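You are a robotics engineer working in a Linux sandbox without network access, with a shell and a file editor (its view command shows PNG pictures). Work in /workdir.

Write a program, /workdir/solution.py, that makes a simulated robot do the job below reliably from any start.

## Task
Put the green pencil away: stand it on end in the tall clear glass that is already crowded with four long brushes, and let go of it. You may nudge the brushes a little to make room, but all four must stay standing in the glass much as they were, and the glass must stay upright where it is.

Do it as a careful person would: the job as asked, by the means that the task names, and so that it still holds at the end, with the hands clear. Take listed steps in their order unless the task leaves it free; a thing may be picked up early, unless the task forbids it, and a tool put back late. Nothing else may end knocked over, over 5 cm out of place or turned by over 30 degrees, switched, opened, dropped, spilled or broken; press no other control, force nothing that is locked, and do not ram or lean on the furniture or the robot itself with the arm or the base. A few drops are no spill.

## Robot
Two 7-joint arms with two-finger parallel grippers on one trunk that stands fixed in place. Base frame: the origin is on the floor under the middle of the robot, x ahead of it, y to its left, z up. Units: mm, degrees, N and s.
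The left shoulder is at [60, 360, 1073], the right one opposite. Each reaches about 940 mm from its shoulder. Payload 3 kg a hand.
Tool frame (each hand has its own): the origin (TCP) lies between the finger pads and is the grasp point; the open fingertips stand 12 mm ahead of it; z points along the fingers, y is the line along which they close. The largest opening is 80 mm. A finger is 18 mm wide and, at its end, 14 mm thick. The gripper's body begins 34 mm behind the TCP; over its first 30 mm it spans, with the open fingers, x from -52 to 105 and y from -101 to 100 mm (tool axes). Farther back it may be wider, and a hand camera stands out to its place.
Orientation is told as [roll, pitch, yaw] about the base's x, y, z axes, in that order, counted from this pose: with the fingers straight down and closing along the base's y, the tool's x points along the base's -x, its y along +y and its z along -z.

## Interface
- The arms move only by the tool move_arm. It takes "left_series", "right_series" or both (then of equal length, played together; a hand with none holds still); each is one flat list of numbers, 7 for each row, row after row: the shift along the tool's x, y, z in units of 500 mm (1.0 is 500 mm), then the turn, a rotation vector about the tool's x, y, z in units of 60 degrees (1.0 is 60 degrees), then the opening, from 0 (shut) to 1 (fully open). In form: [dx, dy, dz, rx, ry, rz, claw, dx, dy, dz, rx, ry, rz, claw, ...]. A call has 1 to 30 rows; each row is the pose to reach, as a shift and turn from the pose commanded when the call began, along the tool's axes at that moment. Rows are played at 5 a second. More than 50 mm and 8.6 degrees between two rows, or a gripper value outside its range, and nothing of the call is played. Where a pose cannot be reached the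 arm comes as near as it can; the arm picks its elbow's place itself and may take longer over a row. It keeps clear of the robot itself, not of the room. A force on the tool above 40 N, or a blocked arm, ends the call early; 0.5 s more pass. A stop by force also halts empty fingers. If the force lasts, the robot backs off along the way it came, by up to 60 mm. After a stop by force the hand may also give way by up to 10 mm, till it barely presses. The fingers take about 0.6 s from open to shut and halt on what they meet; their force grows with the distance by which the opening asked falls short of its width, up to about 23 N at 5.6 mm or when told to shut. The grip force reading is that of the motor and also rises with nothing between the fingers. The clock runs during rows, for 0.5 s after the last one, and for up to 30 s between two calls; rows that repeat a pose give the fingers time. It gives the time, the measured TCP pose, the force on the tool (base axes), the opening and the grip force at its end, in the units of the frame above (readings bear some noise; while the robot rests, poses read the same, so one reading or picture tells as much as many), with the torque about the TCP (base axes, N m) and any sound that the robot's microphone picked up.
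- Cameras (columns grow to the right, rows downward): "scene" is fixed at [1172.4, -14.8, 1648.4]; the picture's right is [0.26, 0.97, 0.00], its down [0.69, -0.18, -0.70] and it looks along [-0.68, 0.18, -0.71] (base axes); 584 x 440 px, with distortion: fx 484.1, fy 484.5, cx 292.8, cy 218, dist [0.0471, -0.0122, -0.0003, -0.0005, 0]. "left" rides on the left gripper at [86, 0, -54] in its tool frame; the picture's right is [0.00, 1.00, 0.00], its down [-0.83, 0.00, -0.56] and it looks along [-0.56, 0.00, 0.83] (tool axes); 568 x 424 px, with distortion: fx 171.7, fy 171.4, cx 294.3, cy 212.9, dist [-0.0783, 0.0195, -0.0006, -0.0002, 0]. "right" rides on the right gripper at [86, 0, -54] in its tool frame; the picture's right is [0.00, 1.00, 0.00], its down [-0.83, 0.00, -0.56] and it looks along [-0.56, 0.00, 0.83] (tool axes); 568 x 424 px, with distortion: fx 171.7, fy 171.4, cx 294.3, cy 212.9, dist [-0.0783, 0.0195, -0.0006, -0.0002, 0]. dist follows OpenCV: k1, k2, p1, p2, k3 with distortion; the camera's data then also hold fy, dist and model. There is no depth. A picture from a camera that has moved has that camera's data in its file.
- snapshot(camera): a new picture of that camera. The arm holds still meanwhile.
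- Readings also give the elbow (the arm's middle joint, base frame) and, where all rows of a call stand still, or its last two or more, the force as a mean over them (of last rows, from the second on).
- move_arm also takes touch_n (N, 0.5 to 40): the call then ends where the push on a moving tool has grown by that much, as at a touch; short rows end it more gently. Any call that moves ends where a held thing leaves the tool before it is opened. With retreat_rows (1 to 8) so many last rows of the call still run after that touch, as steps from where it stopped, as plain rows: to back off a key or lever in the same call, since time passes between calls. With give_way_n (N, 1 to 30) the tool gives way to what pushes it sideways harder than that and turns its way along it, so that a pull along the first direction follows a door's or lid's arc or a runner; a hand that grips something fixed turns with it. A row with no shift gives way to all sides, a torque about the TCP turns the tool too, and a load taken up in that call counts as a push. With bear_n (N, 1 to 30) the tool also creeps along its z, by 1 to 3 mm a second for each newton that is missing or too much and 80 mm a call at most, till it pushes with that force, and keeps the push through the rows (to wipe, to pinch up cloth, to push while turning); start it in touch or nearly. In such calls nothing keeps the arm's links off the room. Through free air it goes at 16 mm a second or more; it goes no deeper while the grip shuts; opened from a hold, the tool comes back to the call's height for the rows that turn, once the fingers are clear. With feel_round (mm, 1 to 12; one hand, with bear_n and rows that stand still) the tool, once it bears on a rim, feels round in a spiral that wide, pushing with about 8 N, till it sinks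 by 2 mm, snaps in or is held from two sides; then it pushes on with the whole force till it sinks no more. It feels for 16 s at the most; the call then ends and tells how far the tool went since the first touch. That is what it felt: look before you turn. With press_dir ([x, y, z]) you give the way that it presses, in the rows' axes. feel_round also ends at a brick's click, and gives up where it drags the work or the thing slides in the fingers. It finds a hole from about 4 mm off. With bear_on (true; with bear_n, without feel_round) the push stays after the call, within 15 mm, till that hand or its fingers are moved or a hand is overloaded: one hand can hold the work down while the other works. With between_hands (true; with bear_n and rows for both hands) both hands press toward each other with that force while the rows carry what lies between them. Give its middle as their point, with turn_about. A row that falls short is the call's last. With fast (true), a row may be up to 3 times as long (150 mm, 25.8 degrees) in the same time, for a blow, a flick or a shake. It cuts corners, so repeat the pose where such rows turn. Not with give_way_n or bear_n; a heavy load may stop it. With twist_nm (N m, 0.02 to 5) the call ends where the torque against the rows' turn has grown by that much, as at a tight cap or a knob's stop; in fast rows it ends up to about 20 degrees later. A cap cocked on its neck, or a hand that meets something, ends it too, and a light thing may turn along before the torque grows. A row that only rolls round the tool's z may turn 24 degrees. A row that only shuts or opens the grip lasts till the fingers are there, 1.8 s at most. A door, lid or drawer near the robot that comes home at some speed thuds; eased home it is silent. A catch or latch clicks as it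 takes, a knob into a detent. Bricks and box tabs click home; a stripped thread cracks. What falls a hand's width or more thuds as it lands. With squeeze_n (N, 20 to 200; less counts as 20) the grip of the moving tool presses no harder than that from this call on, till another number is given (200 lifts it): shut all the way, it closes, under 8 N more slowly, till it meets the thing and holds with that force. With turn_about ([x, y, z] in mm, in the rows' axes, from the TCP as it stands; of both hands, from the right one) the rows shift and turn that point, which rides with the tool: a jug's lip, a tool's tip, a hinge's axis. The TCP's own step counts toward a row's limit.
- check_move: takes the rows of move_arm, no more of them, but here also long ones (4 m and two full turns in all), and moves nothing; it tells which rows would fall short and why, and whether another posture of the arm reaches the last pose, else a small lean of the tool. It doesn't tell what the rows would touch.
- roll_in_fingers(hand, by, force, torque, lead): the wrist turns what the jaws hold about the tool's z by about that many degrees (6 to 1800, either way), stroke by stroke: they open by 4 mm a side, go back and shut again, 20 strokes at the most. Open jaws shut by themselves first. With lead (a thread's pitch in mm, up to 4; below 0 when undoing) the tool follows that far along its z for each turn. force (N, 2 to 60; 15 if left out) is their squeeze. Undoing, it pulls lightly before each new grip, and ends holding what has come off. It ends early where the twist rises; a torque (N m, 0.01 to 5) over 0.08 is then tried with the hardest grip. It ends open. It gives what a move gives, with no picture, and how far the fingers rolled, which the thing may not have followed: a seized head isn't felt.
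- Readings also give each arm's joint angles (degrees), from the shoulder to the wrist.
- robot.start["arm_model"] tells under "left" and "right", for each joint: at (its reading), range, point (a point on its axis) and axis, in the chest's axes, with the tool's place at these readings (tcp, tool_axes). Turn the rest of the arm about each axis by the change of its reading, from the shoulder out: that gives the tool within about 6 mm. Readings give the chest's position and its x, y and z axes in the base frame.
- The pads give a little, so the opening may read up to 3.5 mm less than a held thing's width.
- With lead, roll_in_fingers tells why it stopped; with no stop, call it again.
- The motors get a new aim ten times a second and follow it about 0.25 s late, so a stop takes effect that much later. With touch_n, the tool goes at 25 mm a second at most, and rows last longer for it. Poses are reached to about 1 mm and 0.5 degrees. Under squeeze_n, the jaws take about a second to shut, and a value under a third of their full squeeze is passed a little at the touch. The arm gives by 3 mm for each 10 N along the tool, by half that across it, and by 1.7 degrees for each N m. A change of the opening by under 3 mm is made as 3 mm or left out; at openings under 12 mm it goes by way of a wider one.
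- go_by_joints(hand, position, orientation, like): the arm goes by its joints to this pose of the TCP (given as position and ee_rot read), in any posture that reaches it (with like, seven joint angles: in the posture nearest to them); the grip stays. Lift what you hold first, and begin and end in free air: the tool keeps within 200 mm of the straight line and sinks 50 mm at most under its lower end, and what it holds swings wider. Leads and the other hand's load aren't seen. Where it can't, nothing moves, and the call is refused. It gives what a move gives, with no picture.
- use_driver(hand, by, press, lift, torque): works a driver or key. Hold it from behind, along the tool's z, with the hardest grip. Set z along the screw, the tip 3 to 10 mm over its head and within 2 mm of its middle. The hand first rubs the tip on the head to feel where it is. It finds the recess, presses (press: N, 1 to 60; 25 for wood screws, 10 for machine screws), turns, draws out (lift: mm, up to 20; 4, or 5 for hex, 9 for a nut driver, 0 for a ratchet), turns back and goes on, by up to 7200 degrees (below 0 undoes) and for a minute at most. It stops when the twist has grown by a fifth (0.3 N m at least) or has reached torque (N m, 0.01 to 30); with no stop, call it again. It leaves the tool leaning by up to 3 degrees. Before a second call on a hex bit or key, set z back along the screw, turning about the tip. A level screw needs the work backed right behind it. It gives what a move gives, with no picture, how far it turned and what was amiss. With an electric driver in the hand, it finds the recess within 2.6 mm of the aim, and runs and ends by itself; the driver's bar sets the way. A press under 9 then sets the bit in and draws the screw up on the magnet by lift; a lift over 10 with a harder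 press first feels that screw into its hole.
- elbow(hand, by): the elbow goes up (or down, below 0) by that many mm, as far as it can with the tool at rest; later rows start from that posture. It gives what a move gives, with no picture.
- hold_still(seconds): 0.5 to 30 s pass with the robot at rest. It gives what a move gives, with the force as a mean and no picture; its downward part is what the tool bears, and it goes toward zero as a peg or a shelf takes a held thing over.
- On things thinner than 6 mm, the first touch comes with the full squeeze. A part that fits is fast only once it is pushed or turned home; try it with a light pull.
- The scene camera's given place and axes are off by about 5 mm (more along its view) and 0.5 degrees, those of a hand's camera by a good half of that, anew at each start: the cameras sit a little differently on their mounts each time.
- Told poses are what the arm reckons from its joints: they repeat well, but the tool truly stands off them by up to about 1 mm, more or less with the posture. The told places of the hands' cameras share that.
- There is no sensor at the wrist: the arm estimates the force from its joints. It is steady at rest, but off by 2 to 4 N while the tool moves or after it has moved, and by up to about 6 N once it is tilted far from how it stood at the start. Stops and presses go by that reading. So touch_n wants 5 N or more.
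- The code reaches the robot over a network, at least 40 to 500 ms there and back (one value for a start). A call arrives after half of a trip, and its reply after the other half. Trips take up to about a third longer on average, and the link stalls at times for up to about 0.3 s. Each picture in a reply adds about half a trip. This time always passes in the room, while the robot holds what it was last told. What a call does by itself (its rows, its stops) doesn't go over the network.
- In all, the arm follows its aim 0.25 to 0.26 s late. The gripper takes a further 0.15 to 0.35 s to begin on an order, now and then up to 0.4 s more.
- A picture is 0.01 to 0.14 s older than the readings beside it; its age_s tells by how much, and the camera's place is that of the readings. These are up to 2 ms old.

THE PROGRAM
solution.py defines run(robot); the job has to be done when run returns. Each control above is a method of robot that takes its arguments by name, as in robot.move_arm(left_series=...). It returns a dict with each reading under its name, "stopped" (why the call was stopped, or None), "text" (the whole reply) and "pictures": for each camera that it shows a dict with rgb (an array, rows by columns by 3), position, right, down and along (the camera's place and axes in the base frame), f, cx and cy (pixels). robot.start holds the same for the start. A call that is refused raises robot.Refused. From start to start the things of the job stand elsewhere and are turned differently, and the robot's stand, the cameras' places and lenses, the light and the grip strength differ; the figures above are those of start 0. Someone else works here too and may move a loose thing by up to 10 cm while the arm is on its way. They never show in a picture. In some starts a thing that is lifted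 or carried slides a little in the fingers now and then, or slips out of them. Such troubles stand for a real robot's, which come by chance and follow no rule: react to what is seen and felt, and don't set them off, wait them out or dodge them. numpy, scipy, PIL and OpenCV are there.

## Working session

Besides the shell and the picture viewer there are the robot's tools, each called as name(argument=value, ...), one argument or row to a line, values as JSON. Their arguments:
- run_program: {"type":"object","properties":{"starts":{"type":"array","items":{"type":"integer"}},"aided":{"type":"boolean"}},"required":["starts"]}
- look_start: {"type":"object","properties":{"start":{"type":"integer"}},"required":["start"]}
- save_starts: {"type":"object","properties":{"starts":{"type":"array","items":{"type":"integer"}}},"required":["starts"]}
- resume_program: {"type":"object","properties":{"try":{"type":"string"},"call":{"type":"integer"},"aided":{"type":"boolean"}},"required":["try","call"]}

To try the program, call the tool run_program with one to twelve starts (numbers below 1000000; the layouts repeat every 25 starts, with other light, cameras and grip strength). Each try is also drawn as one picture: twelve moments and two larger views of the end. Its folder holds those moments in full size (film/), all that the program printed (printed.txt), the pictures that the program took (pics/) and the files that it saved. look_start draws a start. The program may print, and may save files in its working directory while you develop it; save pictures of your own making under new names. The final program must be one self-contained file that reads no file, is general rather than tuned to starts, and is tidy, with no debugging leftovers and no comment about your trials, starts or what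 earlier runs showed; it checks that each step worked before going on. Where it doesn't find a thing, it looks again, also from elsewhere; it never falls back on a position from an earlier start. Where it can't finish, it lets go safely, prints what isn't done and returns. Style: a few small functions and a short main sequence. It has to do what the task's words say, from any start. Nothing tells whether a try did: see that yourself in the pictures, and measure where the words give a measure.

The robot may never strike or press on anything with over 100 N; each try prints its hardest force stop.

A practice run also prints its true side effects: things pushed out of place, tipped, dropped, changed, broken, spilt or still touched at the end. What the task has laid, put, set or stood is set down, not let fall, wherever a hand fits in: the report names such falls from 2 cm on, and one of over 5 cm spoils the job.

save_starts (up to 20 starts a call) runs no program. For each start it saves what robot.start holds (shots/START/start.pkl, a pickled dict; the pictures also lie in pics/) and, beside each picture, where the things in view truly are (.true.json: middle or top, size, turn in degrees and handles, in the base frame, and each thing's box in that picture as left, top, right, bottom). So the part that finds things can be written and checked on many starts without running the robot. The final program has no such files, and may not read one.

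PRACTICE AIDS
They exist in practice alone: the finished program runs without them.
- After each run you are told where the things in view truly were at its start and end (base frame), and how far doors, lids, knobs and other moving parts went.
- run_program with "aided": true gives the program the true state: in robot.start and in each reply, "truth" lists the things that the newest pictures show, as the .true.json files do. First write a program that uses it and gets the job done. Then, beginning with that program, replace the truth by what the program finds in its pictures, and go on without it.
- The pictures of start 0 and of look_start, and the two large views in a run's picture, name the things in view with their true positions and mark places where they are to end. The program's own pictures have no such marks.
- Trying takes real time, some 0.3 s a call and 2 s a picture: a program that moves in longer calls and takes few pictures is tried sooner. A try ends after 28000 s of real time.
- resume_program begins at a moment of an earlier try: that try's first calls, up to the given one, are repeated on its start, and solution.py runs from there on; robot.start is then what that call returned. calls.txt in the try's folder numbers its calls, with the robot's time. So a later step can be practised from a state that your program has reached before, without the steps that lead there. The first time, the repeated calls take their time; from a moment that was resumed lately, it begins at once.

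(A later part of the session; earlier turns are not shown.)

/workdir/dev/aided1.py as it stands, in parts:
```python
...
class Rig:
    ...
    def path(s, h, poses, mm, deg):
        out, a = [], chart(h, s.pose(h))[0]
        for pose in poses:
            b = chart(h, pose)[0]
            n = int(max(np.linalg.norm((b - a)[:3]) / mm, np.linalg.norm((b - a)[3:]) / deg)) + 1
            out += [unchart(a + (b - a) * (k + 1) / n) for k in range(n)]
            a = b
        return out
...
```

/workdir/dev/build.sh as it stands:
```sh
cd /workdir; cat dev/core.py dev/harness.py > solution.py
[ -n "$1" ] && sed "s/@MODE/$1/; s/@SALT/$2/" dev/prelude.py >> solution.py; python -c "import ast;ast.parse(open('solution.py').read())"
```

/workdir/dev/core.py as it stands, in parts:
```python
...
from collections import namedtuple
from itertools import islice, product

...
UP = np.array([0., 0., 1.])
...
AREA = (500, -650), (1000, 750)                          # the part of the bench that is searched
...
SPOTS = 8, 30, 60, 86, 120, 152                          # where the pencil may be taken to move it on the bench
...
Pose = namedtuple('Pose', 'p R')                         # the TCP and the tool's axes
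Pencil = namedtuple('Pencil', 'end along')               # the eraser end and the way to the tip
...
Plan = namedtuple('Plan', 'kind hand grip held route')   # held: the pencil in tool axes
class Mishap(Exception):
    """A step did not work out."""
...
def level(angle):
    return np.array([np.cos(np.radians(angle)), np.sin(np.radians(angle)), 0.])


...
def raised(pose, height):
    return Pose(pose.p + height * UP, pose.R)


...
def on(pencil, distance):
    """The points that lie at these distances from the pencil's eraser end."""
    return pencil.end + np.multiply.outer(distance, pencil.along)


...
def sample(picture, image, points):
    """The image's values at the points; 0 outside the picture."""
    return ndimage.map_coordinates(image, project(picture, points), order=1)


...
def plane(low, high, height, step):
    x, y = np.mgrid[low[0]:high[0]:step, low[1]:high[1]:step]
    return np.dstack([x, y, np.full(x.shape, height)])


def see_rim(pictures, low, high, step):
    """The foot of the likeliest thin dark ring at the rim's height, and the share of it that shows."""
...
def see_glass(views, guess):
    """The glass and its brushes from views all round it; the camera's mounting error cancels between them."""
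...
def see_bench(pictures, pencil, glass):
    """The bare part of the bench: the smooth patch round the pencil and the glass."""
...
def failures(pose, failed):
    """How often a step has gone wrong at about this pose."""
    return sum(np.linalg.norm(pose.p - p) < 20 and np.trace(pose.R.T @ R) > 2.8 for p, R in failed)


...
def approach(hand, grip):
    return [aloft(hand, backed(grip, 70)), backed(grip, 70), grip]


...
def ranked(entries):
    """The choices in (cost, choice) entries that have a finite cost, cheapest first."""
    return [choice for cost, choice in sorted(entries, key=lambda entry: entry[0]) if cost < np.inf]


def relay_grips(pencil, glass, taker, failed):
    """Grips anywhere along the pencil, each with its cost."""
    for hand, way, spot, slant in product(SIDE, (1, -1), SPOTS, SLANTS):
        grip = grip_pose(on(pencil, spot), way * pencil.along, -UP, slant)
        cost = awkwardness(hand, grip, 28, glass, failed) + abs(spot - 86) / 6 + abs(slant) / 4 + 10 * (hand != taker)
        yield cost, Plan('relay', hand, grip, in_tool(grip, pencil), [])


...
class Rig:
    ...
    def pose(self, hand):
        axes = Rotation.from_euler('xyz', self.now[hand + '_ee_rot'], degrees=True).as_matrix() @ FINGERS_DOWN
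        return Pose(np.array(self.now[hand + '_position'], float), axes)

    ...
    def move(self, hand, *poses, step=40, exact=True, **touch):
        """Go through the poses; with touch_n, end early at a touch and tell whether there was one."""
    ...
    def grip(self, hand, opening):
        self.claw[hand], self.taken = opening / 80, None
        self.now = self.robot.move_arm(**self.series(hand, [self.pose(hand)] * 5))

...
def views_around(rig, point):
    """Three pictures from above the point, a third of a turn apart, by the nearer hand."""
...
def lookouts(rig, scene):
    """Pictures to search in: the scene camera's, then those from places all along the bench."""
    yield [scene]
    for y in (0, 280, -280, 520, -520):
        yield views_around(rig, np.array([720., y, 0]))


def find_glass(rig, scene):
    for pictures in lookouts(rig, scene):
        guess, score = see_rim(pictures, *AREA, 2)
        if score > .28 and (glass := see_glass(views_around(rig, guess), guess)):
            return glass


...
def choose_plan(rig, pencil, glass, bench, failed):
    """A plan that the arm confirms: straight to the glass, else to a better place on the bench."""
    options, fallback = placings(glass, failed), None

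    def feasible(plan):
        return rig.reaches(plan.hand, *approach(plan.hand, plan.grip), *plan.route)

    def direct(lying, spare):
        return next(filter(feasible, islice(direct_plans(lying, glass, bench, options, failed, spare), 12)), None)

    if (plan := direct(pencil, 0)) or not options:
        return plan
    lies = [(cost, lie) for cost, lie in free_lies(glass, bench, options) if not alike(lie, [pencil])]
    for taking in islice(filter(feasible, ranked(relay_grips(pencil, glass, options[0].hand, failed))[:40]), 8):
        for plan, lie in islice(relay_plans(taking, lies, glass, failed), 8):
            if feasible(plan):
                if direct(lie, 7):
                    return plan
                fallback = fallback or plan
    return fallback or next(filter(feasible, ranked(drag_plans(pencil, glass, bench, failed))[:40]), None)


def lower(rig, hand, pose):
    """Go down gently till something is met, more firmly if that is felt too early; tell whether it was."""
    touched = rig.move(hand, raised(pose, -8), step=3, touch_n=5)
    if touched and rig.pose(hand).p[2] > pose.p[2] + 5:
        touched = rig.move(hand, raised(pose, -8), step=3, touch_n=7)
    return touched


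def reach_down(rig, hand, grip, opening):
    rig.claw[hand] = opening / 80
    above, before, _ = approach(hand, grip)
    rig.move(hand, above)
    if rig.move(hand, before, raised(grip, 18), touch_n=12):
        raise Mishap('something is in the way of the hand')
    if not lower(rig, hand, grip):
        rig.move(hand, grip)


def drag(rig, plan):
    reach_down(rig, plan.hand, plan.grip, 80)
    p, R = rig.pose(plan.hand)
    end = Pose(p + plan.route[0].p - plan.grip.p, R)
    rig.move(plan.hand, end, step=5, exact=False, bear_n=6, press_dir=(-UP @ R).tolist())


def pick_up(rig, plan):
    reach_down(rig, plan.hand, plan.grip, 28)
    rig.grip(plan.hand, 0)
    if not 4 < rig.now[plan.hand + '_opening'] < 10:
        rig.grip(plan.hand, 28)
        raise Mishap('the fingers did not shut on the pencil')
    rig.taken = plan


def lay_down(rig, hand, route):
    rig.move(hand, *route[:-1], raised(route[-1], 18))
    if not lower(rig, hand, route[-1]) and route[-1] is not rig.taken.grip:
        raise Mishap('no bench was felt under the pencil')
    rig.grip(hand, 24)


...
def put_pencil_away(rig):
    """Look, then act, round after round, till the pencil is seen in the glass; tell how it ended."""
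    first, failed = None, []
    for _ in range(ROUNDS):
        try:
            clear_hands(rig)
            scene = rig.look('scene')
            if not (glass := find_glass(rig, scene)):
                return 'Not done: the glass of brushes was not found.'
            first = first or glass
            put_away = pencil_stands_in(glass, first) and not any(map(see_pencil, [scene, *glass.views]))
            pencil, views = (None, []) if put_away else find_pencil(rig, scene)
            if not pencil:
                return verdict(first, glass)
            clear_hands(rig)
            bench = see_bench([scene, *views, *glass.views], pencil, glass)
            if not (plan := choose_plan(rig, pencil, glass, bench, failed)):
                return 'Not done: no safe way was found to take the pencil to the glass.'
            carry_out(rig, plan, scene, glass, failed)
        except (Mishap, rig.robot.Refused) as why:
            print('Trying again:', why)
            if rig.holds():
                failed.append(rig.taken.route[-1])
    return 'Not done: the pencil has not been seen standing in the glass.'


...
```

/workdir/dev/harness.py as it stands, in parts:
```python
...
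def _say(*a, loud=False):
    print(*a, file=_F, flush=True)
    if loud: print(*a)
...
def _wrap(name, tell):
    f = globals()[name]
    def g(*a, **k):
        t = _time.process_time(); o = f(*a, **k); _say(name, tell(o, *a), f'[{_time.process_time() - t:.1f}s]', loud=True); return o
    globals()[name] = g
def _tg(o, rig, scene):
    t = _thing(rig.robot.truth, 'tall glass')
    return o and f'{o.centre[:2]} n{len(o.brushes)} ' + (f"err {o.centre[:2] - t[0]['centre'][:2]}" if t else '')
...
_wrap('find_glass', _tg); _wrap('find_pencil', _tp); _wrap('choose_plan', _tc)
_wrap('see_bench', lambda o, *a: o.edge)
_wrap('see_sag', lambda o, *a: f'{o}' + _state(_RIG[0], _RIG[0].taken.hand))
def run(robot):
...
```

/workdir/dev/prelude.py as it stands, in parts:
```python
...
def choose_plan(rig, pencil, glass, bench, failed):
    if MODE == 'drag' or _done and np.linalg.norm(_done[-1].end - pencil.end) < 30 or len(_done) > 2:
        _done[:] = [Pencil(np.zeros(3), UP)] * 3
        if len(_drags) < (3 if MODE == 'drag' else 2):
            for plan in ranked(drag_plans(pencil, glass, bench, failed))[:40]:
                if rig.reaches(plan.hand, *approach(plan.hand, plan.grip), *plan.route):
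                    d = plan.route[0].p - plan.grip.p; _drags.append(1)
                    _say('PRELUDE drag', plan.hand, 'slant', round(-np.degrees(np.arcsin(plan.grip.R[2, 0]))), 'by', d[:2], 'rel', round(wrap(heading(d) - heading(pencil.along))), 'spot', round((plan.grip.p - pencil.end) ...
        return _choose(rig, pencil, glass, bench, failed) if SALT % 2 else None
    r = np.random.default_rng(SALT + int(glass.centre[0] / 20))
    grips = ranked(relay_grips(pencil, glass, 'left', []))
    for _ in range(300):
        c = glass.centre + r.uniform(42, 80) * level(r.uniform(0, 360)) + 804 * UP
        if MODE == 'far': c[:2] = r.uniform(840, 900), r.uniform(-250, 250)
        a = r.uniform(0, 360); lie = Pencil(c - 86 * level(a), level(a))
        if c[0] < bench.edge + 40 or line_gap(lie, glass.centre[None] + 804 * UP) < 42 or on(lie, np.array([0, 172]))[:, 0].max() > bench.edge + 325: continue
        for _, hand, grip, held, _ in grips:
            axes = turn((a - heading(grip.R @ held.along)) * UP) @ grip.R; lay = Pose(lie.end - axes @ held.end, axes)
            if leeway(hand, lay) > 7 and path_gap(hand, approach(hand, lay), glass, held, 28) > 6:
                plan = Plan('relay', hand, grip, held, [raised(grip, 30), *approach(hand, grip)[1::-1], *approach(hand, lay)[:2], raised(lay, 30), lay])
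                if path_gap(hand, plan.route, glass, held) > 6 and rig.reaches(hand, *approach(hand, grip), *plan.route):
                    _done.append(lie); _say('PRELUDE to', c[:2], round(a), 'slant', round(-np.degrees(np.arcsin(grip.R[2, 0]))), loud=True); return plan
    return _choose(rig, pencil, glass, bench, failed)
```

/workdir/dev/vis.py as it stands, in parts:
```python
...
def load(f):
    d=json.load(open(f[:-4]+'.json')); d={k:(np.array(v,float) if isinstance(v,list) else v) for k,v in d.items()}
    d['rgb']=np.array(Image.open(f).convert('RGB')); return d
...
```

View /workdir/dev/out.png

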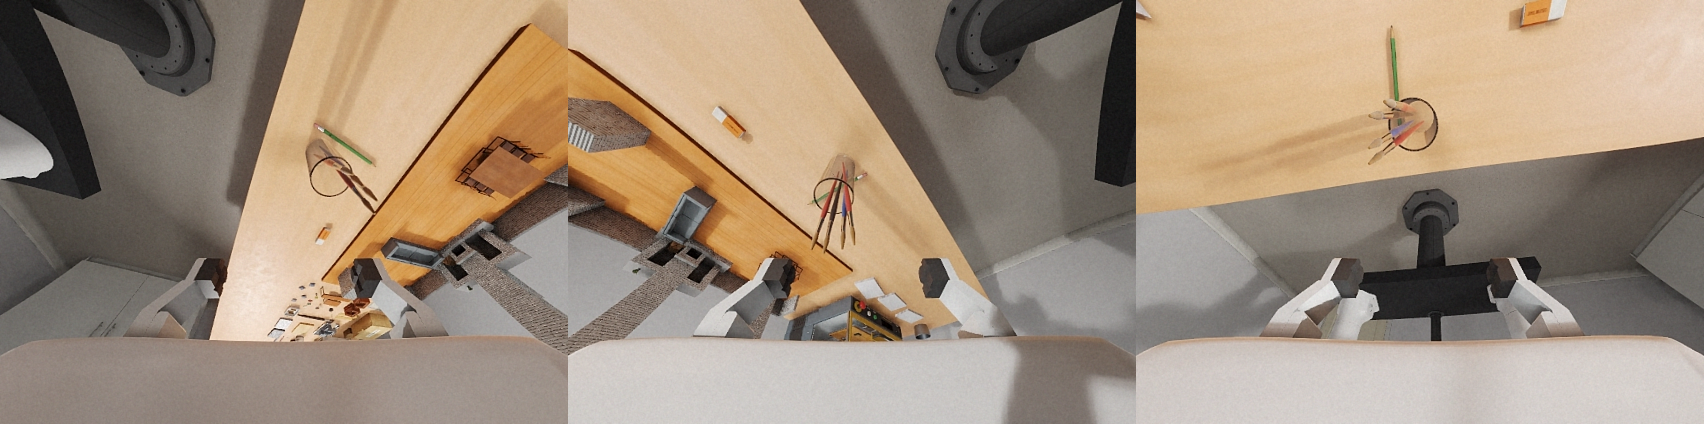

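```bash
cd /workdir; python - <<'EOF'
s=open('dev/core.py').read()
def rep(a,b):
    global s
    assert s.count(a)==1,(s.count(a),a)
    s=s.replace(a,b)
rep('''    """How often a step has gone wrong at about this pose."""
    return sum(np.linalg.norm(pose.p - p) < 20 and np.trace(pose.R.T @ R) > 2.8 for p, R in failed)
''','''    """How often a step has gone wrong at about this place; it counts half if the hand was turned otherwise."""
    return sum(1 if np.trace(pose.R.T @ R) > 2.8 else .5 for p, R in failed if np.linalg.norm(pose.p - p) < 20)
''')
rep('''def relay_grips(pencil, glass, taker, failed):
    """Grips anywhere along the pencil, each with its cost."""
''','''def relay_grips(pencil, glass, bench, taker, failed):
    """Grips anywhere along the pencil, each with a cost that is low where the fingers come down on bare bench."""
''')
rep('''        yield cost, Plan('relay',''','''        cost -= 3 * min(bench.room(grip.p + np.outer((28, -28), grip.R[:, 1])), 15)
        yield cost, Plan('relay',''')
rep('''    for taking in islice(filter(feasible, ranked(relay_grips(pencil, glass, options[0].hand, failed))[:40]), 8):
''','''    grips = ranked(relay_grips(pencil, glass, bench, options[0].hand, failed))
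    for taking in islice(filter(feasible, grips[:40]), 8):
''')
a=s.index('def lower('); b=s.index('def lay_down(')
s=s[:a]+'''def lower(rig, hand, pose):
    """Go down gently till something is met; tell whether it was."""
    return rig.move(hand, raised(pose, -8), step=3, touch_n=5)


def reach_down(rig, hand, grip, opening, highest):
    """Bring the fingertips down to the bench, or on to a thing that is lower than `highest`."""
    rig.claw[hand] = opening / 80
    above, before, _ = approach(hand, grip)
    rig.move(hand, above)
    if not rig.move(hand, before, raised(grip, 18), touch_n=12) and not lower(rig, hand, grip):
        rig.move(hand, grip)
    if rig.pose(hand).p[2] > grip.p[2] + highest:
        raise Mishap('something is in the way of the hand')


def drag(rig, plan):
    reach_down(rig, plan.hand, plan.grip, 80, 10)
    p, R = rig.pose(plan.hand)
    end = Pose(p + plan.route[0].p - plan.grip.p, R)
    rig.move(plan.hand, end, step=5, exact=False, bear_n=6, press_dir=(-UP @ R).tolist())


def pick_up(rig, plan):
    reach_down(rig, plan.hand, plan.grip, 28, 5)
    rig.grip(plan.hand, 0)
    if not 4 < rig.now[plan.hand + '_opening'] < 10:
        rig.grip(plan.hand, 28)
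        raise Mishap('the fingers did not shut on the pencil')
    rig.taken = plan


'''+s[b:]
open('dev/core.py','w').write(s)
p=open('dev/prelude.py').read().replace("relay_grips(pencil, glass, 'left', [])","relay_grips(pencil, glass, bench, 'left', [])"); open('dev/prelude.py','w').write(p)
EOF
cat > dev/case100.py <<'EOF'
import pickle,sys; sys.path.insert(0,'dev')
from core import *
np.set_printoptions(suppress=True,precision=1,linewidth=200)
L=pickle.load(open('runs/026_start100/log.pkl','rb')); tiles=[]
S=[i for i,e in enumerate(L) if e['cam']=='scene' and 'check_glass' not in e['name']]
for k in (1,3,6,8,10):
    E=L[S[k]:S[k+1]]; G=[e['pic'] for e in E if 'find_glass' in e['name']][-3:]; V=[e['pic'] for e in E if 'find_pencil' in e['name']][-3:]
    glass=see_glass(G,np.array([641.,468,0])); T={t['name']:t for t in E[-1]['truth']}
    pencil=Pencil(np.array(T['pencil']['centre'],float)-86*level(T['pencil']['yaw']),level(T['pencil']['yaw']))
    bench=see_bench([E[0]['pic'],*V,*glass.views],pencil,glass)
    er=np.array(T['eraser']['centre'])
    print(k,'eraser along',round((er-pencil.end)@pencil.along),'aside',round((er-pencil.end)@np.cross(UP,pencil.along)),'room',[round(float(bench.room(on(pencil,s)+np.outer((28,-28),np.cross(UP,pencil.along))))) for s in SPOTS],'best',[round((p.grip.p-pencil.end)@pencil.along) for p in ranked(relay_grips(pencil,glass,bench,'left',[]))[:8]])
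    g=plane((600,-220),(850,60),804,1.); im=np.dstack([sample(V[1],V[1]['rgb'][...,c].astype(float),g) for c in range(3)])
    r=np.array([[bench.room(q[None]) for q in row[::5]] for row in g[::5]]); r=cv2.resize(np.clip(r*6,0,255),im.shape[1::-1],interpolation=0)
    tiles.append(np.vstack([im[::-1,::-1],np.dstack([r]*3)[::-1,::-1]]).astype(np.uint8))
cv2.imwrite('dev/out.png',np.hstack(tiles)[...,::-1])
EOF
python dev/case100.py; grep -h "^lower" runs/02[0-6]_*/trace.txt | grep -o "err \[[^]]*\]" | tr -d 'er[]' | awk '{print int($3+.5)}' | sort -n | uniq -c | tr '\n' ';'
```

```text
1 eraser along 87 aside -27 room [45, 25, 0, 0, 0, 16] best [152, 152, 152, 152, 30, 30, 30, 152]
3 eraser along 86 aside -28 room [45, 25, 0, 0, 0, 20] best [152, 152, 152, 152, 30, 30, 152, 152]
6 eraser along 87 aside -16 room [45, 25, 0, 0, 0, 21] best [152, 152, 152, 30, 152, 30, 30, 152]
8 eraser along 49 aside -34 room [5, 0, 0, 0, 20, 45] best [120, 120, 120, 152, 120, 120, 152, 120]
10 eraser along 50 aside -21 room [10, 0, 0, 0, 21, 40] best [120, 120, 120, 152, 120, 120, 152, 120]
      1 3;     10 6;     10 7;     39 8;     30 9;      4 10;      4 11;      1 12;      1 13;      3 14;     17 15;      9 16;      1 17;      1 18;      2 19;     14 20;      1 22;
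```

View /workdir/dev/out.png

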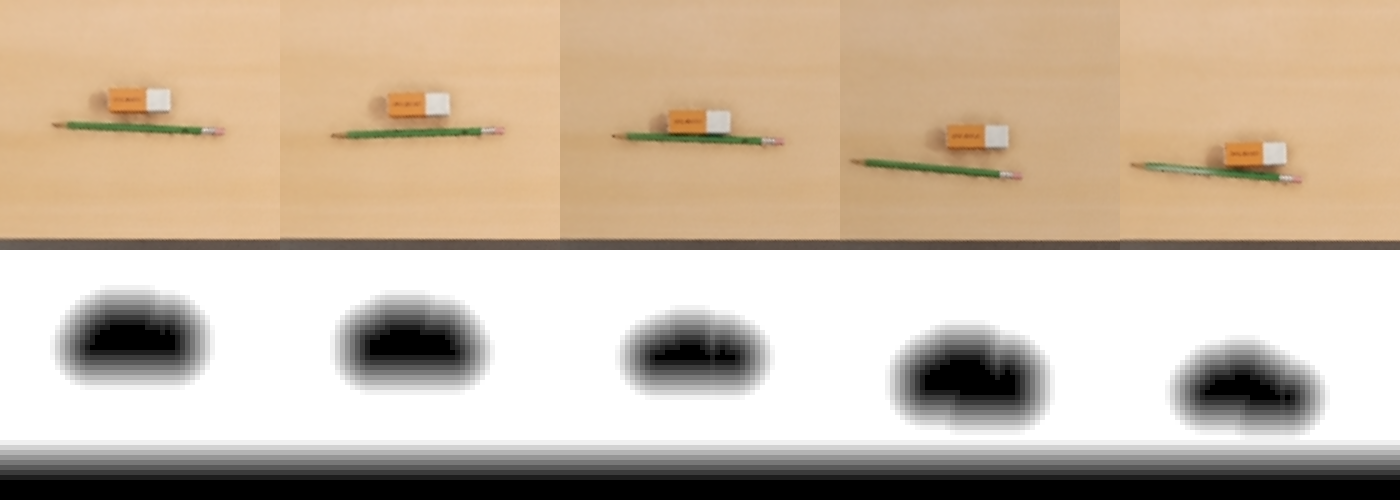

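```bash
cd /workdir; sh dev/build.sh; cut -c1-110 runs/026_start100/calls.txt | sed -n 18,44p | tr '\n' ';'; grep -B1 -h "^grip 0 [5-7]" runs/0[12]*/trace.txt | grep "^lower" | grep -o "err \[[^]]*\]" | tr -d 'er[]' | awk '{print int($3+.5)}' | sort -n | uniq -c | tr '\n' ';'; grep -B1 -h "^grip 0 [5-7]" runs/02[1-6]*/trace.txt | grep "^lower" | grep -o "err \[[^]]*\]" | tr -d 'er[]' | awk '{print $3}' | sort -n | tr '\n' ' '
```

```text
18 40.1 s move_arm;19 40.3 s snapshot;20 44.8 s move_arm;21 45.0 s snapshot;22 47.2 s move_arm;23 47.4 s snapshot;24 51.9 s move_arm;25 52.1 s snapshot;26 56.6 s move_arm;27 56.8 s snapshot;28 62.1 s go_by_joints;29 65.8 s move_arm;30 66.1 s snapshot;31 70.5 s move_arm;32 70.7 s snapshot;33 75.2 s move_arm;34 75.4 s snapshot;35 80.7 s go_by_joints;36 81.9 s check_move;37 85.3 s move_arm;38 98.1 s move_arm;39 100.5 s move_arm;40 102.7 s move_arm;41 104.4 s move_arm;42 110.0 s move_arm;43 111.9 s move_arm;44 116.1 s go_by_joints;      1 3;      1 5;    103 6;     35 7;     27 8;     16 9;3.1 7.7 7.8 8. 8. 8.1 8.1 8.1 8.2 8.2 8.2 8.2 8.2 8.2 8.3 8.3 8.3 8.3 8.3 8.3 8.3 8.3 8.3 8.4 8.4 8.4 8.4 8.5 8.5 8.5 8.5 8.5 8.5 8.6 8.7 8.7 8.8 8.8 8.8 8.9 8.9 9.1 9.1 
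```

resume_program(
  try="026_start100",
  call=44,
  aided=true,
)

```text
start 100: the program ran to its end; ended at 906 s after 320 calls; force stops 0; side effects: none; picture: runs/027_start100/film.png
truly, at the start (base frame, mm): pencil middle [631.0, -140.0, 804.0], turned -101.0 degrees; tall glass middle [641.0, 468.0, 875.0], turned -169.0 degrees; art brush middle [623.0, 458.0, 926.0], turned -151.0 degrees; art brush middle [631.0, 449.0, 926.0], turned -119.0 degrees; art brush middle [648.0, 447.0, 926.0], turned -71.0 degrees; art brush middle [657.0, 456.0, 924.0], turned -75.0 degrees; eraser middle [750.0, -83.0, 806.0], turned -90.0 degrees
truly, at the end (base frame, mm): pencil middle [645.0, 483.0, 899.0], turned -144.0 degrees; tall glass middle [641.0, 468.0, 875.0], turned -169.0 degrees; art brush middle [623.0, 458.0, 926.0], turned -151.0 degrees; art brush middle [631.0, 449.0, 926.0], turned -119.0 degrees; art brush middle [648.0, 447.0, 926.0], turned -71.0 degrees; art brush middle [657.0, 456.0, 924.0], turned -75.0 degrees
truly, parts that move: engraver hood turns from 0 (shut) to 135 (open) degrees: -0 at the start, -0 to -0 on the way, -0 at the end; engraver power switch turns from -12 (shut) to 12 (open) degrees: -12 at the start, -12 to -12 on the way, -12 at the end; engraver emergency stop slides from 0 (shut) to 6 (open) mm: 0 at the start, 0 to 0 on the way, 0 at the end; engraver start button slides from 0 (shut) to 3 (open) mm: -0 at the start, -0 to -0 on the way, -0 at the end; engraver park button slides from 0 (shut) to 3 (open) mm: -0 at the start, -0 to -0 on the way, -0 at the end
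find_glass [640.2 469.3] n4 err [-0.8  1.3] [1.1s]
find_pencil [723.2 -83.2] 87 err -0.2 -0.2 -0.5 [2.2s]
see_bench 620.0 [0.1s]
choose_plan RELAY left slant -0 at [726. -17.] n3 to [822. 247.] way 0 checks 3 [2.0s]
Trying again: the pencil has slipped out of the fingers
find_glass [640.  469.3] n4 err [-1.   1.3] [0.9s]
find_pencil [729.7 -46.3] 81 err -0.3 0.2 0.2 [2.1s]
see_bench 620.0 [0.1s]
choose_plan RELAY left slant -0 at [735. -13.] n3 to [734. 333.] way 0 checks 3 [2.0s]
Trying again: the pencil has slipped out of the fingers
find_glass [640.2 469. ] n4 err [-0.8  1. ] [1.0s]
find_pencil [727.8  25.9] 80 err -0.1 0.2 0.4 [2.3s]
see_bench 620.0 [0.1s]
choose_plan RELAY left slant -0 at [728.  26.] n3 to [725. 300.] way 0 checks 3 [2.3s]
find_glass [640.2 469. ] n4 err [-0.8  1. ] [0.7s]
find_pencil [725.8 299.4] 75 err 0.1 1.3 0.1 [2.3s]
see_bench 620.0 [0.1s]
choose_plan DIRECT left slant 0 at [707. 230.] n5 to [634. 491.] way -108 checks 1 [0.7s]
Trying again: the pencil has slipped out of the fingers
find_glass [640.  469.2] n4 err [-1.   1.2] [1.1s]
find_pencil [719.3 284.2] 75 err 0.0 0.7 0.6 [2.2s]
see_bench 620.0 [0.1s]
choose_plan DIRECT left slant 0 at [700. 215.] n5 to [628. 485.] way -108 checks 1 [0.8s]
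see_sag 1.9231629856217294 inhand [ 0.9 -0.1  3.1] sag 2.5 [0.2s]
find_glass [639.8 469.2] n4 err [-1.2  1.2] [1.0s]
Done: the pencil stands in the glass, and the brushes are as they were.
```

```bash
cd /workdir; python - <<'EOF'
s=open('dev/core.py').read()
def rep(a,b):
    global s
    assert s.count(a)==1,(s.count(a),a)
    s=s.replace(a,b)
rep('''def find_glass(rig, scene):
    for pictures in lookouts(rig, scene):
        guess, score = see_rim(pictures, *AREA, 2)
        if score > .28 and (glass := see_glass(views_around(rig, guess), guess)):
            return glass
''','''def find_glass(rig, scene, known):
    """The glass, measured from right above it; if it has been seen already, that place is looked at first."""
    guesses = (see_rim(pictures, *AREA, 2) for pictures in lookouts(rig, scene))
    for guess, score in chain([(known.centre, 1)] if known else [], guesses):
        if score > .28 and (glass := see_glass(views_around(rig, guess), guess)):
            return glass
    return None
''')
rep("from itertools import islice, product","from itertools import chain, islice, product")
rep("glass := find_glass(rig, scene))","glass := find_glass(rig, scene, first))")
open('dev/core.py','w').write(s)
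h=open('dev/harness.py').read().replace("def _tg(o, rig, scene):","def _tg(o, rig, *a):")
h=h.replace("_wrap('see_bench', lambda o, *a: o.edge)\n","").replace("_say(name, tell(o, *a), f'[{_time.process_time() - t:.1f}s]', loud=True)","_say(name, tell(o, *a), f'[{_time.process_time() - t:.1f}s]', loud=name != 'find_glass')")
open('dev/harness.py','w').write(h)
EOF
sh dev/build.sh; cp dev/core.py dev/core_v7.py
```

```text
(no output)
```

run_program(
  starts=[108,109,110,111,112,113,114,125],
  aided=true,
)

```text
start 108: the program ran to its end; ended at 178 s after 70 calls; force stops 0; side effects: none; picture: runs/028_start108/film.png
truly, at the start (base frame, mm): pencil middle [668.0, -166.0, 804.0], turned 131.0 degrees; tall glass middle [810.0, 282.0, 875.0], turned 36.0 degrees; art brush middle [822.0, 299.0, 926.0], turned 54.0 degrees; art brush middle [811.0, 303.0, 926.0], turned 86.0 degrees; art brush middle [795.0, 298.0, 926.0], turned 134.0 degrees; art brush middle [790.0, 286.0, 924.0], turned 131.0 degrees
truly, at the end (base frame, mm): pencil middle [829.0, 278.0, 900.0], turned 173.0 degrees; tall glass middle [810.0, 282.0, 875.0], turned 36.0 degrees; art brush middle [822.0, 299.0, 926.0], turned 54.0 degrees; art brush middle [811.0, 303.0, 926.0], turned 86.0 degrees; art brush middle [795.0, 298.0, 926.0], turned 134.0 degrees; art brush middle [790.0, 286.0, 924.0], turned 130.0 degrees
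truly, parts that move: engraver emergency stop slides from 0 (shut) to 6 (open) mm: 0 at the start, 0 to 0 on the way, 0 at the end; engraver hood turns from 0 (shut) to 135 (open) degrees: -0 at the start, -0 to -0 on the way, -0 at the end; engraver park button slides from 0 (shut) to 3 (open) mm: -0 at the start, -0 to -0 on the way, -0 at the end
find_pencil [ 668.3 -166.4] 131 err -0.5 0.1 0.2 [2.3s]
choose_plan RELAY left slant 12 at [ 668. -166.] n3 to [750.  50.] way 60 checks 3 [1.7s]
find_pencil [748.5  49.5] -120 err -0.3 1.5 0.4 [2.3s]
choose_plan DIRECT left slant 0 at [784. 112.] n5 to [824. 269.] way 72 checks 1 [0.6s]
see_sag -0.1460181814003399 inhand [ 0.2 -0.6  1.1] sag 0.9 [0.2s]
Done: the pencil stands in the glass, and the brushes are as they were.

start 109: the program ran to its end; ended at 302 s after 113 calls; force stops 0; side effects: none; picture: runs/028_start109/film.png
truly, at the start (base frame, mm): pencil middle [791.0, -58.0, 804.0], turned -89.0 degrees; tall glass middle [707.0, -29.0, 875.0], turned 51.0 degrees; art brush middle [715.0, -10.0, 926.0], turned 69.0 degrees; art brush middle [703.0, -8.0, 926.0], turned 100.0 degrees; art brush middle [688.0, -18.0, 926.0], turned 148.0 degrees; art brush middle [687.0, -30.0, 924.0], turned 145.0 degrees
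truly, at the end (base frame, mm): pencil middle [725.0, -22.0, 900.0], turned -139.0 degrees; tall glass middle [707.0, -29.0, 875.0], turned 51.0 degrees; art brush middle [715.0, -10.0, 926.0], turned 69.0 degrees; art brush middle [703.0, -8.0, 926.0], turned 100.0 degrees; art brush middle [688.0, -18.0, 926.0], turned 148.0 degrees; art brush middle [687.0, -30.0, 924.0], turned 145.0 degrees
find_pencil [792.1 -58.7] -89 err 0.7 1.1 -0.3 [2.3s]
choose_plan RELAY right slant -33 at [793. -93.] n3 to [ 734. -333.] way 105 checks 3 [1.2s]
find_pencil [ 726.7 -299.7] -75 err 0.9 0.5 -0.3 [2.3s]
choose_plan DIRECT right slant 0 at [ 708. -230.] n5 to [725. -38.] way 90 checks 1 [0.5s]
Trying again: the pencil has slipped out of the fingers
find_pencil [ 723.2 -289.7] -76 err 0.7 0.0 0.1 [2.3s]
choose_plan DIRECT right slant 0 at [ 706. -220.] n5 to [725. -38.] way 90 checks 1 [0.5s]
Trying again: the pencil has slipped out of the fingers
find_pencil [ 721.9 -285.2] -76 err 0.2 -0.1 -0.7 [2.3s]
choose_plan DIRECT right slant 0 at [ 704. -215.] n5 to [725. -38.] way 90 checks 1 [0.5s]
see_sag -0.2934625754778522 inhand [-1.1 -1.   1.2] sag 0.9 [0.2s]
Done: the pencil stands in the glass, and the brushes are as they were.

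start 110: the program ran to its end; ended at 348 s after 138 calls; force stops 0; side effects: none; picture: runs/028_start110/film.png
truly, at the start (base frame, mm): pencil middle [745.0, -168.0, 804.0], turned 118.0 degrees; tall glass middle [808.0, 255.0, 875.0], turned -105.0 degrees; art brush middle [809.0, 234.0, 926.0], turned -87.0 degrees; art brush middle [820.0, 237.0, 926.0], turned -56.0 degrees; art brush middle [830.0, 252.0, 926.0], turned -8.0 degrees; art brush middle [826.0, 264.0, 924.0], turned -11.0 degrees
truly, at the end (base frame, mm): pencil middle [791.0, 246.0, 900.0], turned 39.0 degrees; tall glass middle [808.0, 255.0, 875.0], turned -105.0 degrees; art brush middle [809.0, 234.0, 926.0], turned -87.0 degrees; art brush middle [820.0, 237.0, 926.0], turned -56.0 degrees; art brush middle [830.0, 252.0, 926.0], turned -8.0 degrees; art brush middle [826.0, 264.0, 924.0], turned -11.0 degrees
truly, parts that move: engraver emergency stop slides from 0 (shut) to 6 (open) mm: 0 at the start, 0 to 0 on the way, 0 at the end
find_pencil [ 743.7 -167.6] 118 err 1.0 1.0 0.1 [2.3s]
choose_plan RELAY right slant 0 at [ 756. -191.] n3 to [768. -75.] way 0 checks 3 [1.4s]
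find_pencil [774.8 -97.8] -75 err -0.2 -0.1 -0.2 [2.4s]
choose_plan DIRECT left slant 20 at [756. -28.] n5 to [790. 262.] way -83 checks 1 [0.7s]
Trying again: the fingers did not shut on the pencil
find_pencil [ 798.2 -177.6] -75 err -0.6 -0.7 -0.1 [2.3s]
choose_plan RELAY right slant -0 at [ 792. -153.] n3 to [768. -25.] way 0 checks 4 [1.4s]
find_pencil [774.4 -50. ] -75 err -0.2 -0.6 -0.2 [2.3s]
choose_plan DIRECT left slant 20 at [756.  20.] n5 to [790. 262.] way -83 checks 1 [0.7s]
see_sag 0.029779831056074468 inhand [1.9 0.3 0.8] sag 1.3 [0.1s]
Done: the pencil stands in the glass, and the brushes are as they were.

start 111: the program ran to its end; ended at 303 s after 112 calls; force stops 0; side effects: none; picture: runs/028_start111/film.png
truly, at the start (base frame, mm): pencil middle [774.0, -62.0, 804.0], turned 50.0 degrees; tall glass middle [697.0, 195.0, 875.0], turned -106.0 degrees; art brush middle [698.0, 174.0, 926.0], turned -88.0 degrees; art brush middle [709.0, 177.0, 926.0], turned -56.0 degrees; art brush middle [719.0, 192.0, 926.0], turned -8.0 degrees; art brush middle [715.0, 204.0, 924.0], turned -11.0 degrees
truly, at the end (base frame, mm): pencil middle [684.0, 182.0, 899.0], turned 69.0 degrees; tall glass middle [697.0, 195.0, 875.0], turned -106.0 degrees; art brush middle [698.0, 174.0, 926.0], turned -88.0 degrees; art brush middle [709.0, 177.0, 926.0], turned -56.0 degrees; art brush middle [719.0, 192.0, 926.0], turned -8.0 degrees; art brush middle [715.0, 204.0, 924.0], turned -12.0 degrees
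truly, parts that move: engraver emergency stop slides from 0 (shut) to 6 (open) mm: 0 at the start, 0 to 0 on the way, 0 at the end
find_pencil [773.9 -61.7] 50 err 0.2 0.3 -0.3 [2.3s]
choose_plan DIRECT right slant 10 at [ 727. -117.] n5 to [672. 198.] way -18 checks 1 [1.0s]
Trying again: the pencil has slipped out of the fingers
find_pencil [762.5 -73.4] 50 err 0.7 0.0 -0.2 [2.2s]
choose_plan DIRECT right slant 20 at [ 716. -128.] n5 to [673. 206.] way -12 checks 1 [0.5s]
Trying again: the fingers did not shut on the pencil
find_pencil [692.2 -50.3] 51 err -0.2 -0.3 -0.6 [2.3s]
choose_plan DIRECT left slant 10 at [ 647. -107.] n5 to [679. 204.] way -84 checks 1 [1.0s]
Trying again: the pencil has slipped out of the fingers
find_pencil [683.5 -60.5] 51 err 0.7 -0.1 0.4 [2.2s]
choose_plan DIRECT left slant 10 at [ 639. -117.] n5 to [679. 200.] way -77 checks 1 [0.9s]
see_sag -0.16644644904161912 inhand [-0.5 -0.3  0.1] sag -0.0 [0.1s]
Done: the pencil stands in the glass, and the brushes are as they were.

start 112: the program ran to its end; ended at 109 s after 42 calls; force stops 0; side effects: none; picture: runs/028_start112/film.png
truly, at the start (base frame, mm): pencil middle [740.0, -20.0, 804.0], turned -9.0 degrees; tall glass middle [782.0, -84.0, 875.0], turned -2.0 degrees; art brush middle [802.0, -78.0, 926.0], turned 16.0 degrees; art brush middle [796.0, -68.0, 926.0], turned 48.0 degrees; art brush middle [780.0, -62.0, 926.0], turned 96.0 degrees; art brush middle [769.0, -69.0, 924.0], turned 92.0 degrees
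truly, at the end (base frame, mm): pencil middle [786.0, -101.0, 899.0], turned 93.0 degrees; tall glass middle [782.0, -84.0, 875.0], turned -2.0 degrees; art brush middle [802.0, -78.0, 926.0], turned 16.0 degrees; art brush middle [796.0, -68.0, 926.0], turned 48.0 degrees; art brush middle [780.0, -62.0, 926.0], turned 96.0 degrees; art brush middle [769.0, -69.0, 924.0], turned 92.0 degrees
find_pencil [738.5 -20.1] -9 err -1.4 -0.3 0.0 [2.3s]
choose_plan DIRECT right slant 0 at [667.  -9.] n6 to [ 787. -106.] way 78 checks 1 [0.8s]
see_sag 0.5345937107121934 inhand [-0.9  1.3  2.2] sag 1.6 [0.1s]
Done: the pencil stands in the glass, and the brushes are as they were.

start 113: the program ran to its end; ended at 192 s after 72 calls; force stops 0; side effects: none; picture: runs/028_start113/film.png
truly, at the start (base frame, mm): pencil middle [779.0, 81.0, 804.0], turned -48.0 degrees; tall glass middle [741.0, 231.0, 875.0], turned 65.0 degrees; art brush middle [744.0, 252.0, 926.0], turned 84.0 degrees; art brush middle [732.0, 251.0, 926.0], turned 115.0 degrees; art brush middle [720.0, 237.0, 926.0], turned 163.0 degrees; art brush middle [722.0, 225.0, 924.0], turned 160.0 degrees
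truly, at the end (base frame, mm): pencil middle [754.0, 221.0, 899.0], turned 125.0 degrees; tall glass middle [741.0, 231.0, 875.0], turned 65.0 degrees; art brush middle [744.0, 252.0, 926.0], turned 84.0 degrees; art brush middle [732.0, 251.0, 926.0], turned 115.0 degrees; art brush middle [720.0, 237.0, 926.0], turned 163.0 degrees; art brush middle [722.0, 225.0, 924.0], turned 160.0 degrees
truly, parts that move: engraver emergency stop slides from 0 (shut) to 6 (open) mm: 0 at the start, 0 to 0 on the way, 0 at the end
find_pencil [779.1  79.9] -49 err 0.9 -0.7 -0.6 [2.3s]
choose_plan RELAY left slant 0 at [779.  80.] n3 to [750.  -0.] way 0 checks 5 [1.5s]
find_pencil [750.8   2.6] -105 err -0.5 -0.3 -0.2 [2.3s]
choose_plan DIRECT left slant 0 at [770.  72.] n5 to [760. 218.] way 78 checks 1 [0.7s]
see_sag 0.0568261078770863 inhand [-1.7 -1.4  1.2] sag 0.8 [0.2s]
Done: the pencil stands in the glass, and the brushes are as they were.

start 114: the program ran to its end; ended at 271 s after 91 calls; force stops 0; side effects: none; picture: runs/028_start114/film.png
truly, at the start (base frame, mm): pencil middle [818.0, 177.0, 804.0], turned 71.0 degrees; tall glass middle [684.0, 270.0, 875.0], turned -140.0 degrees; art brush middle [673.0, 252.0, 926.0], turned -121.0 degrees; art brush middle [684.0, 248.0, 926.0], turned -90.0 degrees; art brush middle [700.0, 255.0, 926.0], turned -42.0 degrees; art brush middle [704.0, 268.0, 924.0], turned -45.0 degrees
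truly, at the end (base frame, mm): pencil middle [666.0, 273.0, 899.0], turned 8.0 degrees; tall glass middle [684.0, 270.0, 875.0], turned -140.0 degrees; art brush middle [673.0, 252.0, 926.0], turned -121.0 degrees; art brush middle [684.0, 248.0, 926.0], turned -90.0 degrees; art brush middle [700.0, 255.0, 926.0], turned -42.0 degrees; art brush middle [704.0, 268.0, 924.0], turned -45.0 degrees
truly, parts that move: engraver emergency stop slides from 0 (shut) to 6 (open) mm: 0 at the start, 0 to 0 on the way, 0 at the end
find_pencil [819.7 176.4] 71 err 0.0 -1.8 0.1 [2.4s]
choose_plan DIRECT left slant 20 at [796. 108.] n5 to [676. 287.] way -119 checks 1 [0.9s]
Trying again: the fingers did not shut on the pencil
find_pencil [822.9  78.7] 71 err -1.6 -2.5 -0.2 [2.3s]
choose_plan RELAY right slant -42 at [804.  26.] n3 to [697.  52.] way 60 checks 3 [1.5s]
find_pencil [727.7 101.3] 60 err 1.1 -1.3 -0.1 [2.3s]
choose_plan DIRECT left slant 20 at [692.  39.] n5 to [676. 287.] way -119 checks 1 [0.7s]
see_sag -0.4634062533128596 inhand [ 0.9  0.2 -0. ] sag 0.3 [0.1s]
Done: the pencil stands in the glass, and the brushes are as they were.

start 125: the program ran to its end; ended at 184 s after 67 calls; force stops 0; side effects: none; picture: runs/028_start125/film.png
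truly, at the start (base frame, mm): pencil middle [631.0, -140.0, 804.0], turned -101.0 degrees; tall glass middle [641.0, 468.0, 875.0], turned -169.0 degrees; art brush middle [623.0, 458.0, 926.0], turned -151.0 degrees; art brush middle [631.0, 449.0, 926.0], turned -119.0 degrees; art brush middle [648.0, 447.0, 926.0], turned -71.0 degrees; art brush middle [657.0, 456.0, 924.0], turned -75.0 degrees
truly, at the end (base frame, mm): pencil middle [631.0, 484.0, 899.0], turned -82.0 degrees; tall glass middle [641.0, 468.0, 875.0], turned -169.0 degrees; art brush middle [623.0, 458.0, 926.0], turned -151.0 degrees; art brush middle [631.0, 449.0, 926.0], turned -119.0 degrees; art brush middle [648.0, 447.0, 926.0], turned -71.0 degrees; art brush middle [657.0, 456.0, 924.0], turned -75.0 degrees
truly, parts that move: engraver emergency stop slides from 0 (shut) to 6 (open) mm: 0 at the start, 0 to 0 on the way, 0 at the end
find_pencil [ 628.7 -139.4] -101 err -0.1 -2.4 0.4 [2.3s]
choose_plan DIRECT left slant 0 at [642. -69.] n5 to [631. 488.] way -108 checks 1 [0.8s]
Trying again: the fingers did not shut on the pencil
find_pencil [ 635.7 -190.1] -100 err -0.5 -2.4 0.1 [2.3s]
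choose_plan DIRECT left slant 0 at [ 648. -119.] n5 to [629. 485.] way -108 checks 1 [0.9s]
see_sag -0.22026881067397347 inhand [0.2 0.7 0.9] sag 0.7 [0.2s]
Done: the pencil stands in the glass, and the brushes are as they were.
```

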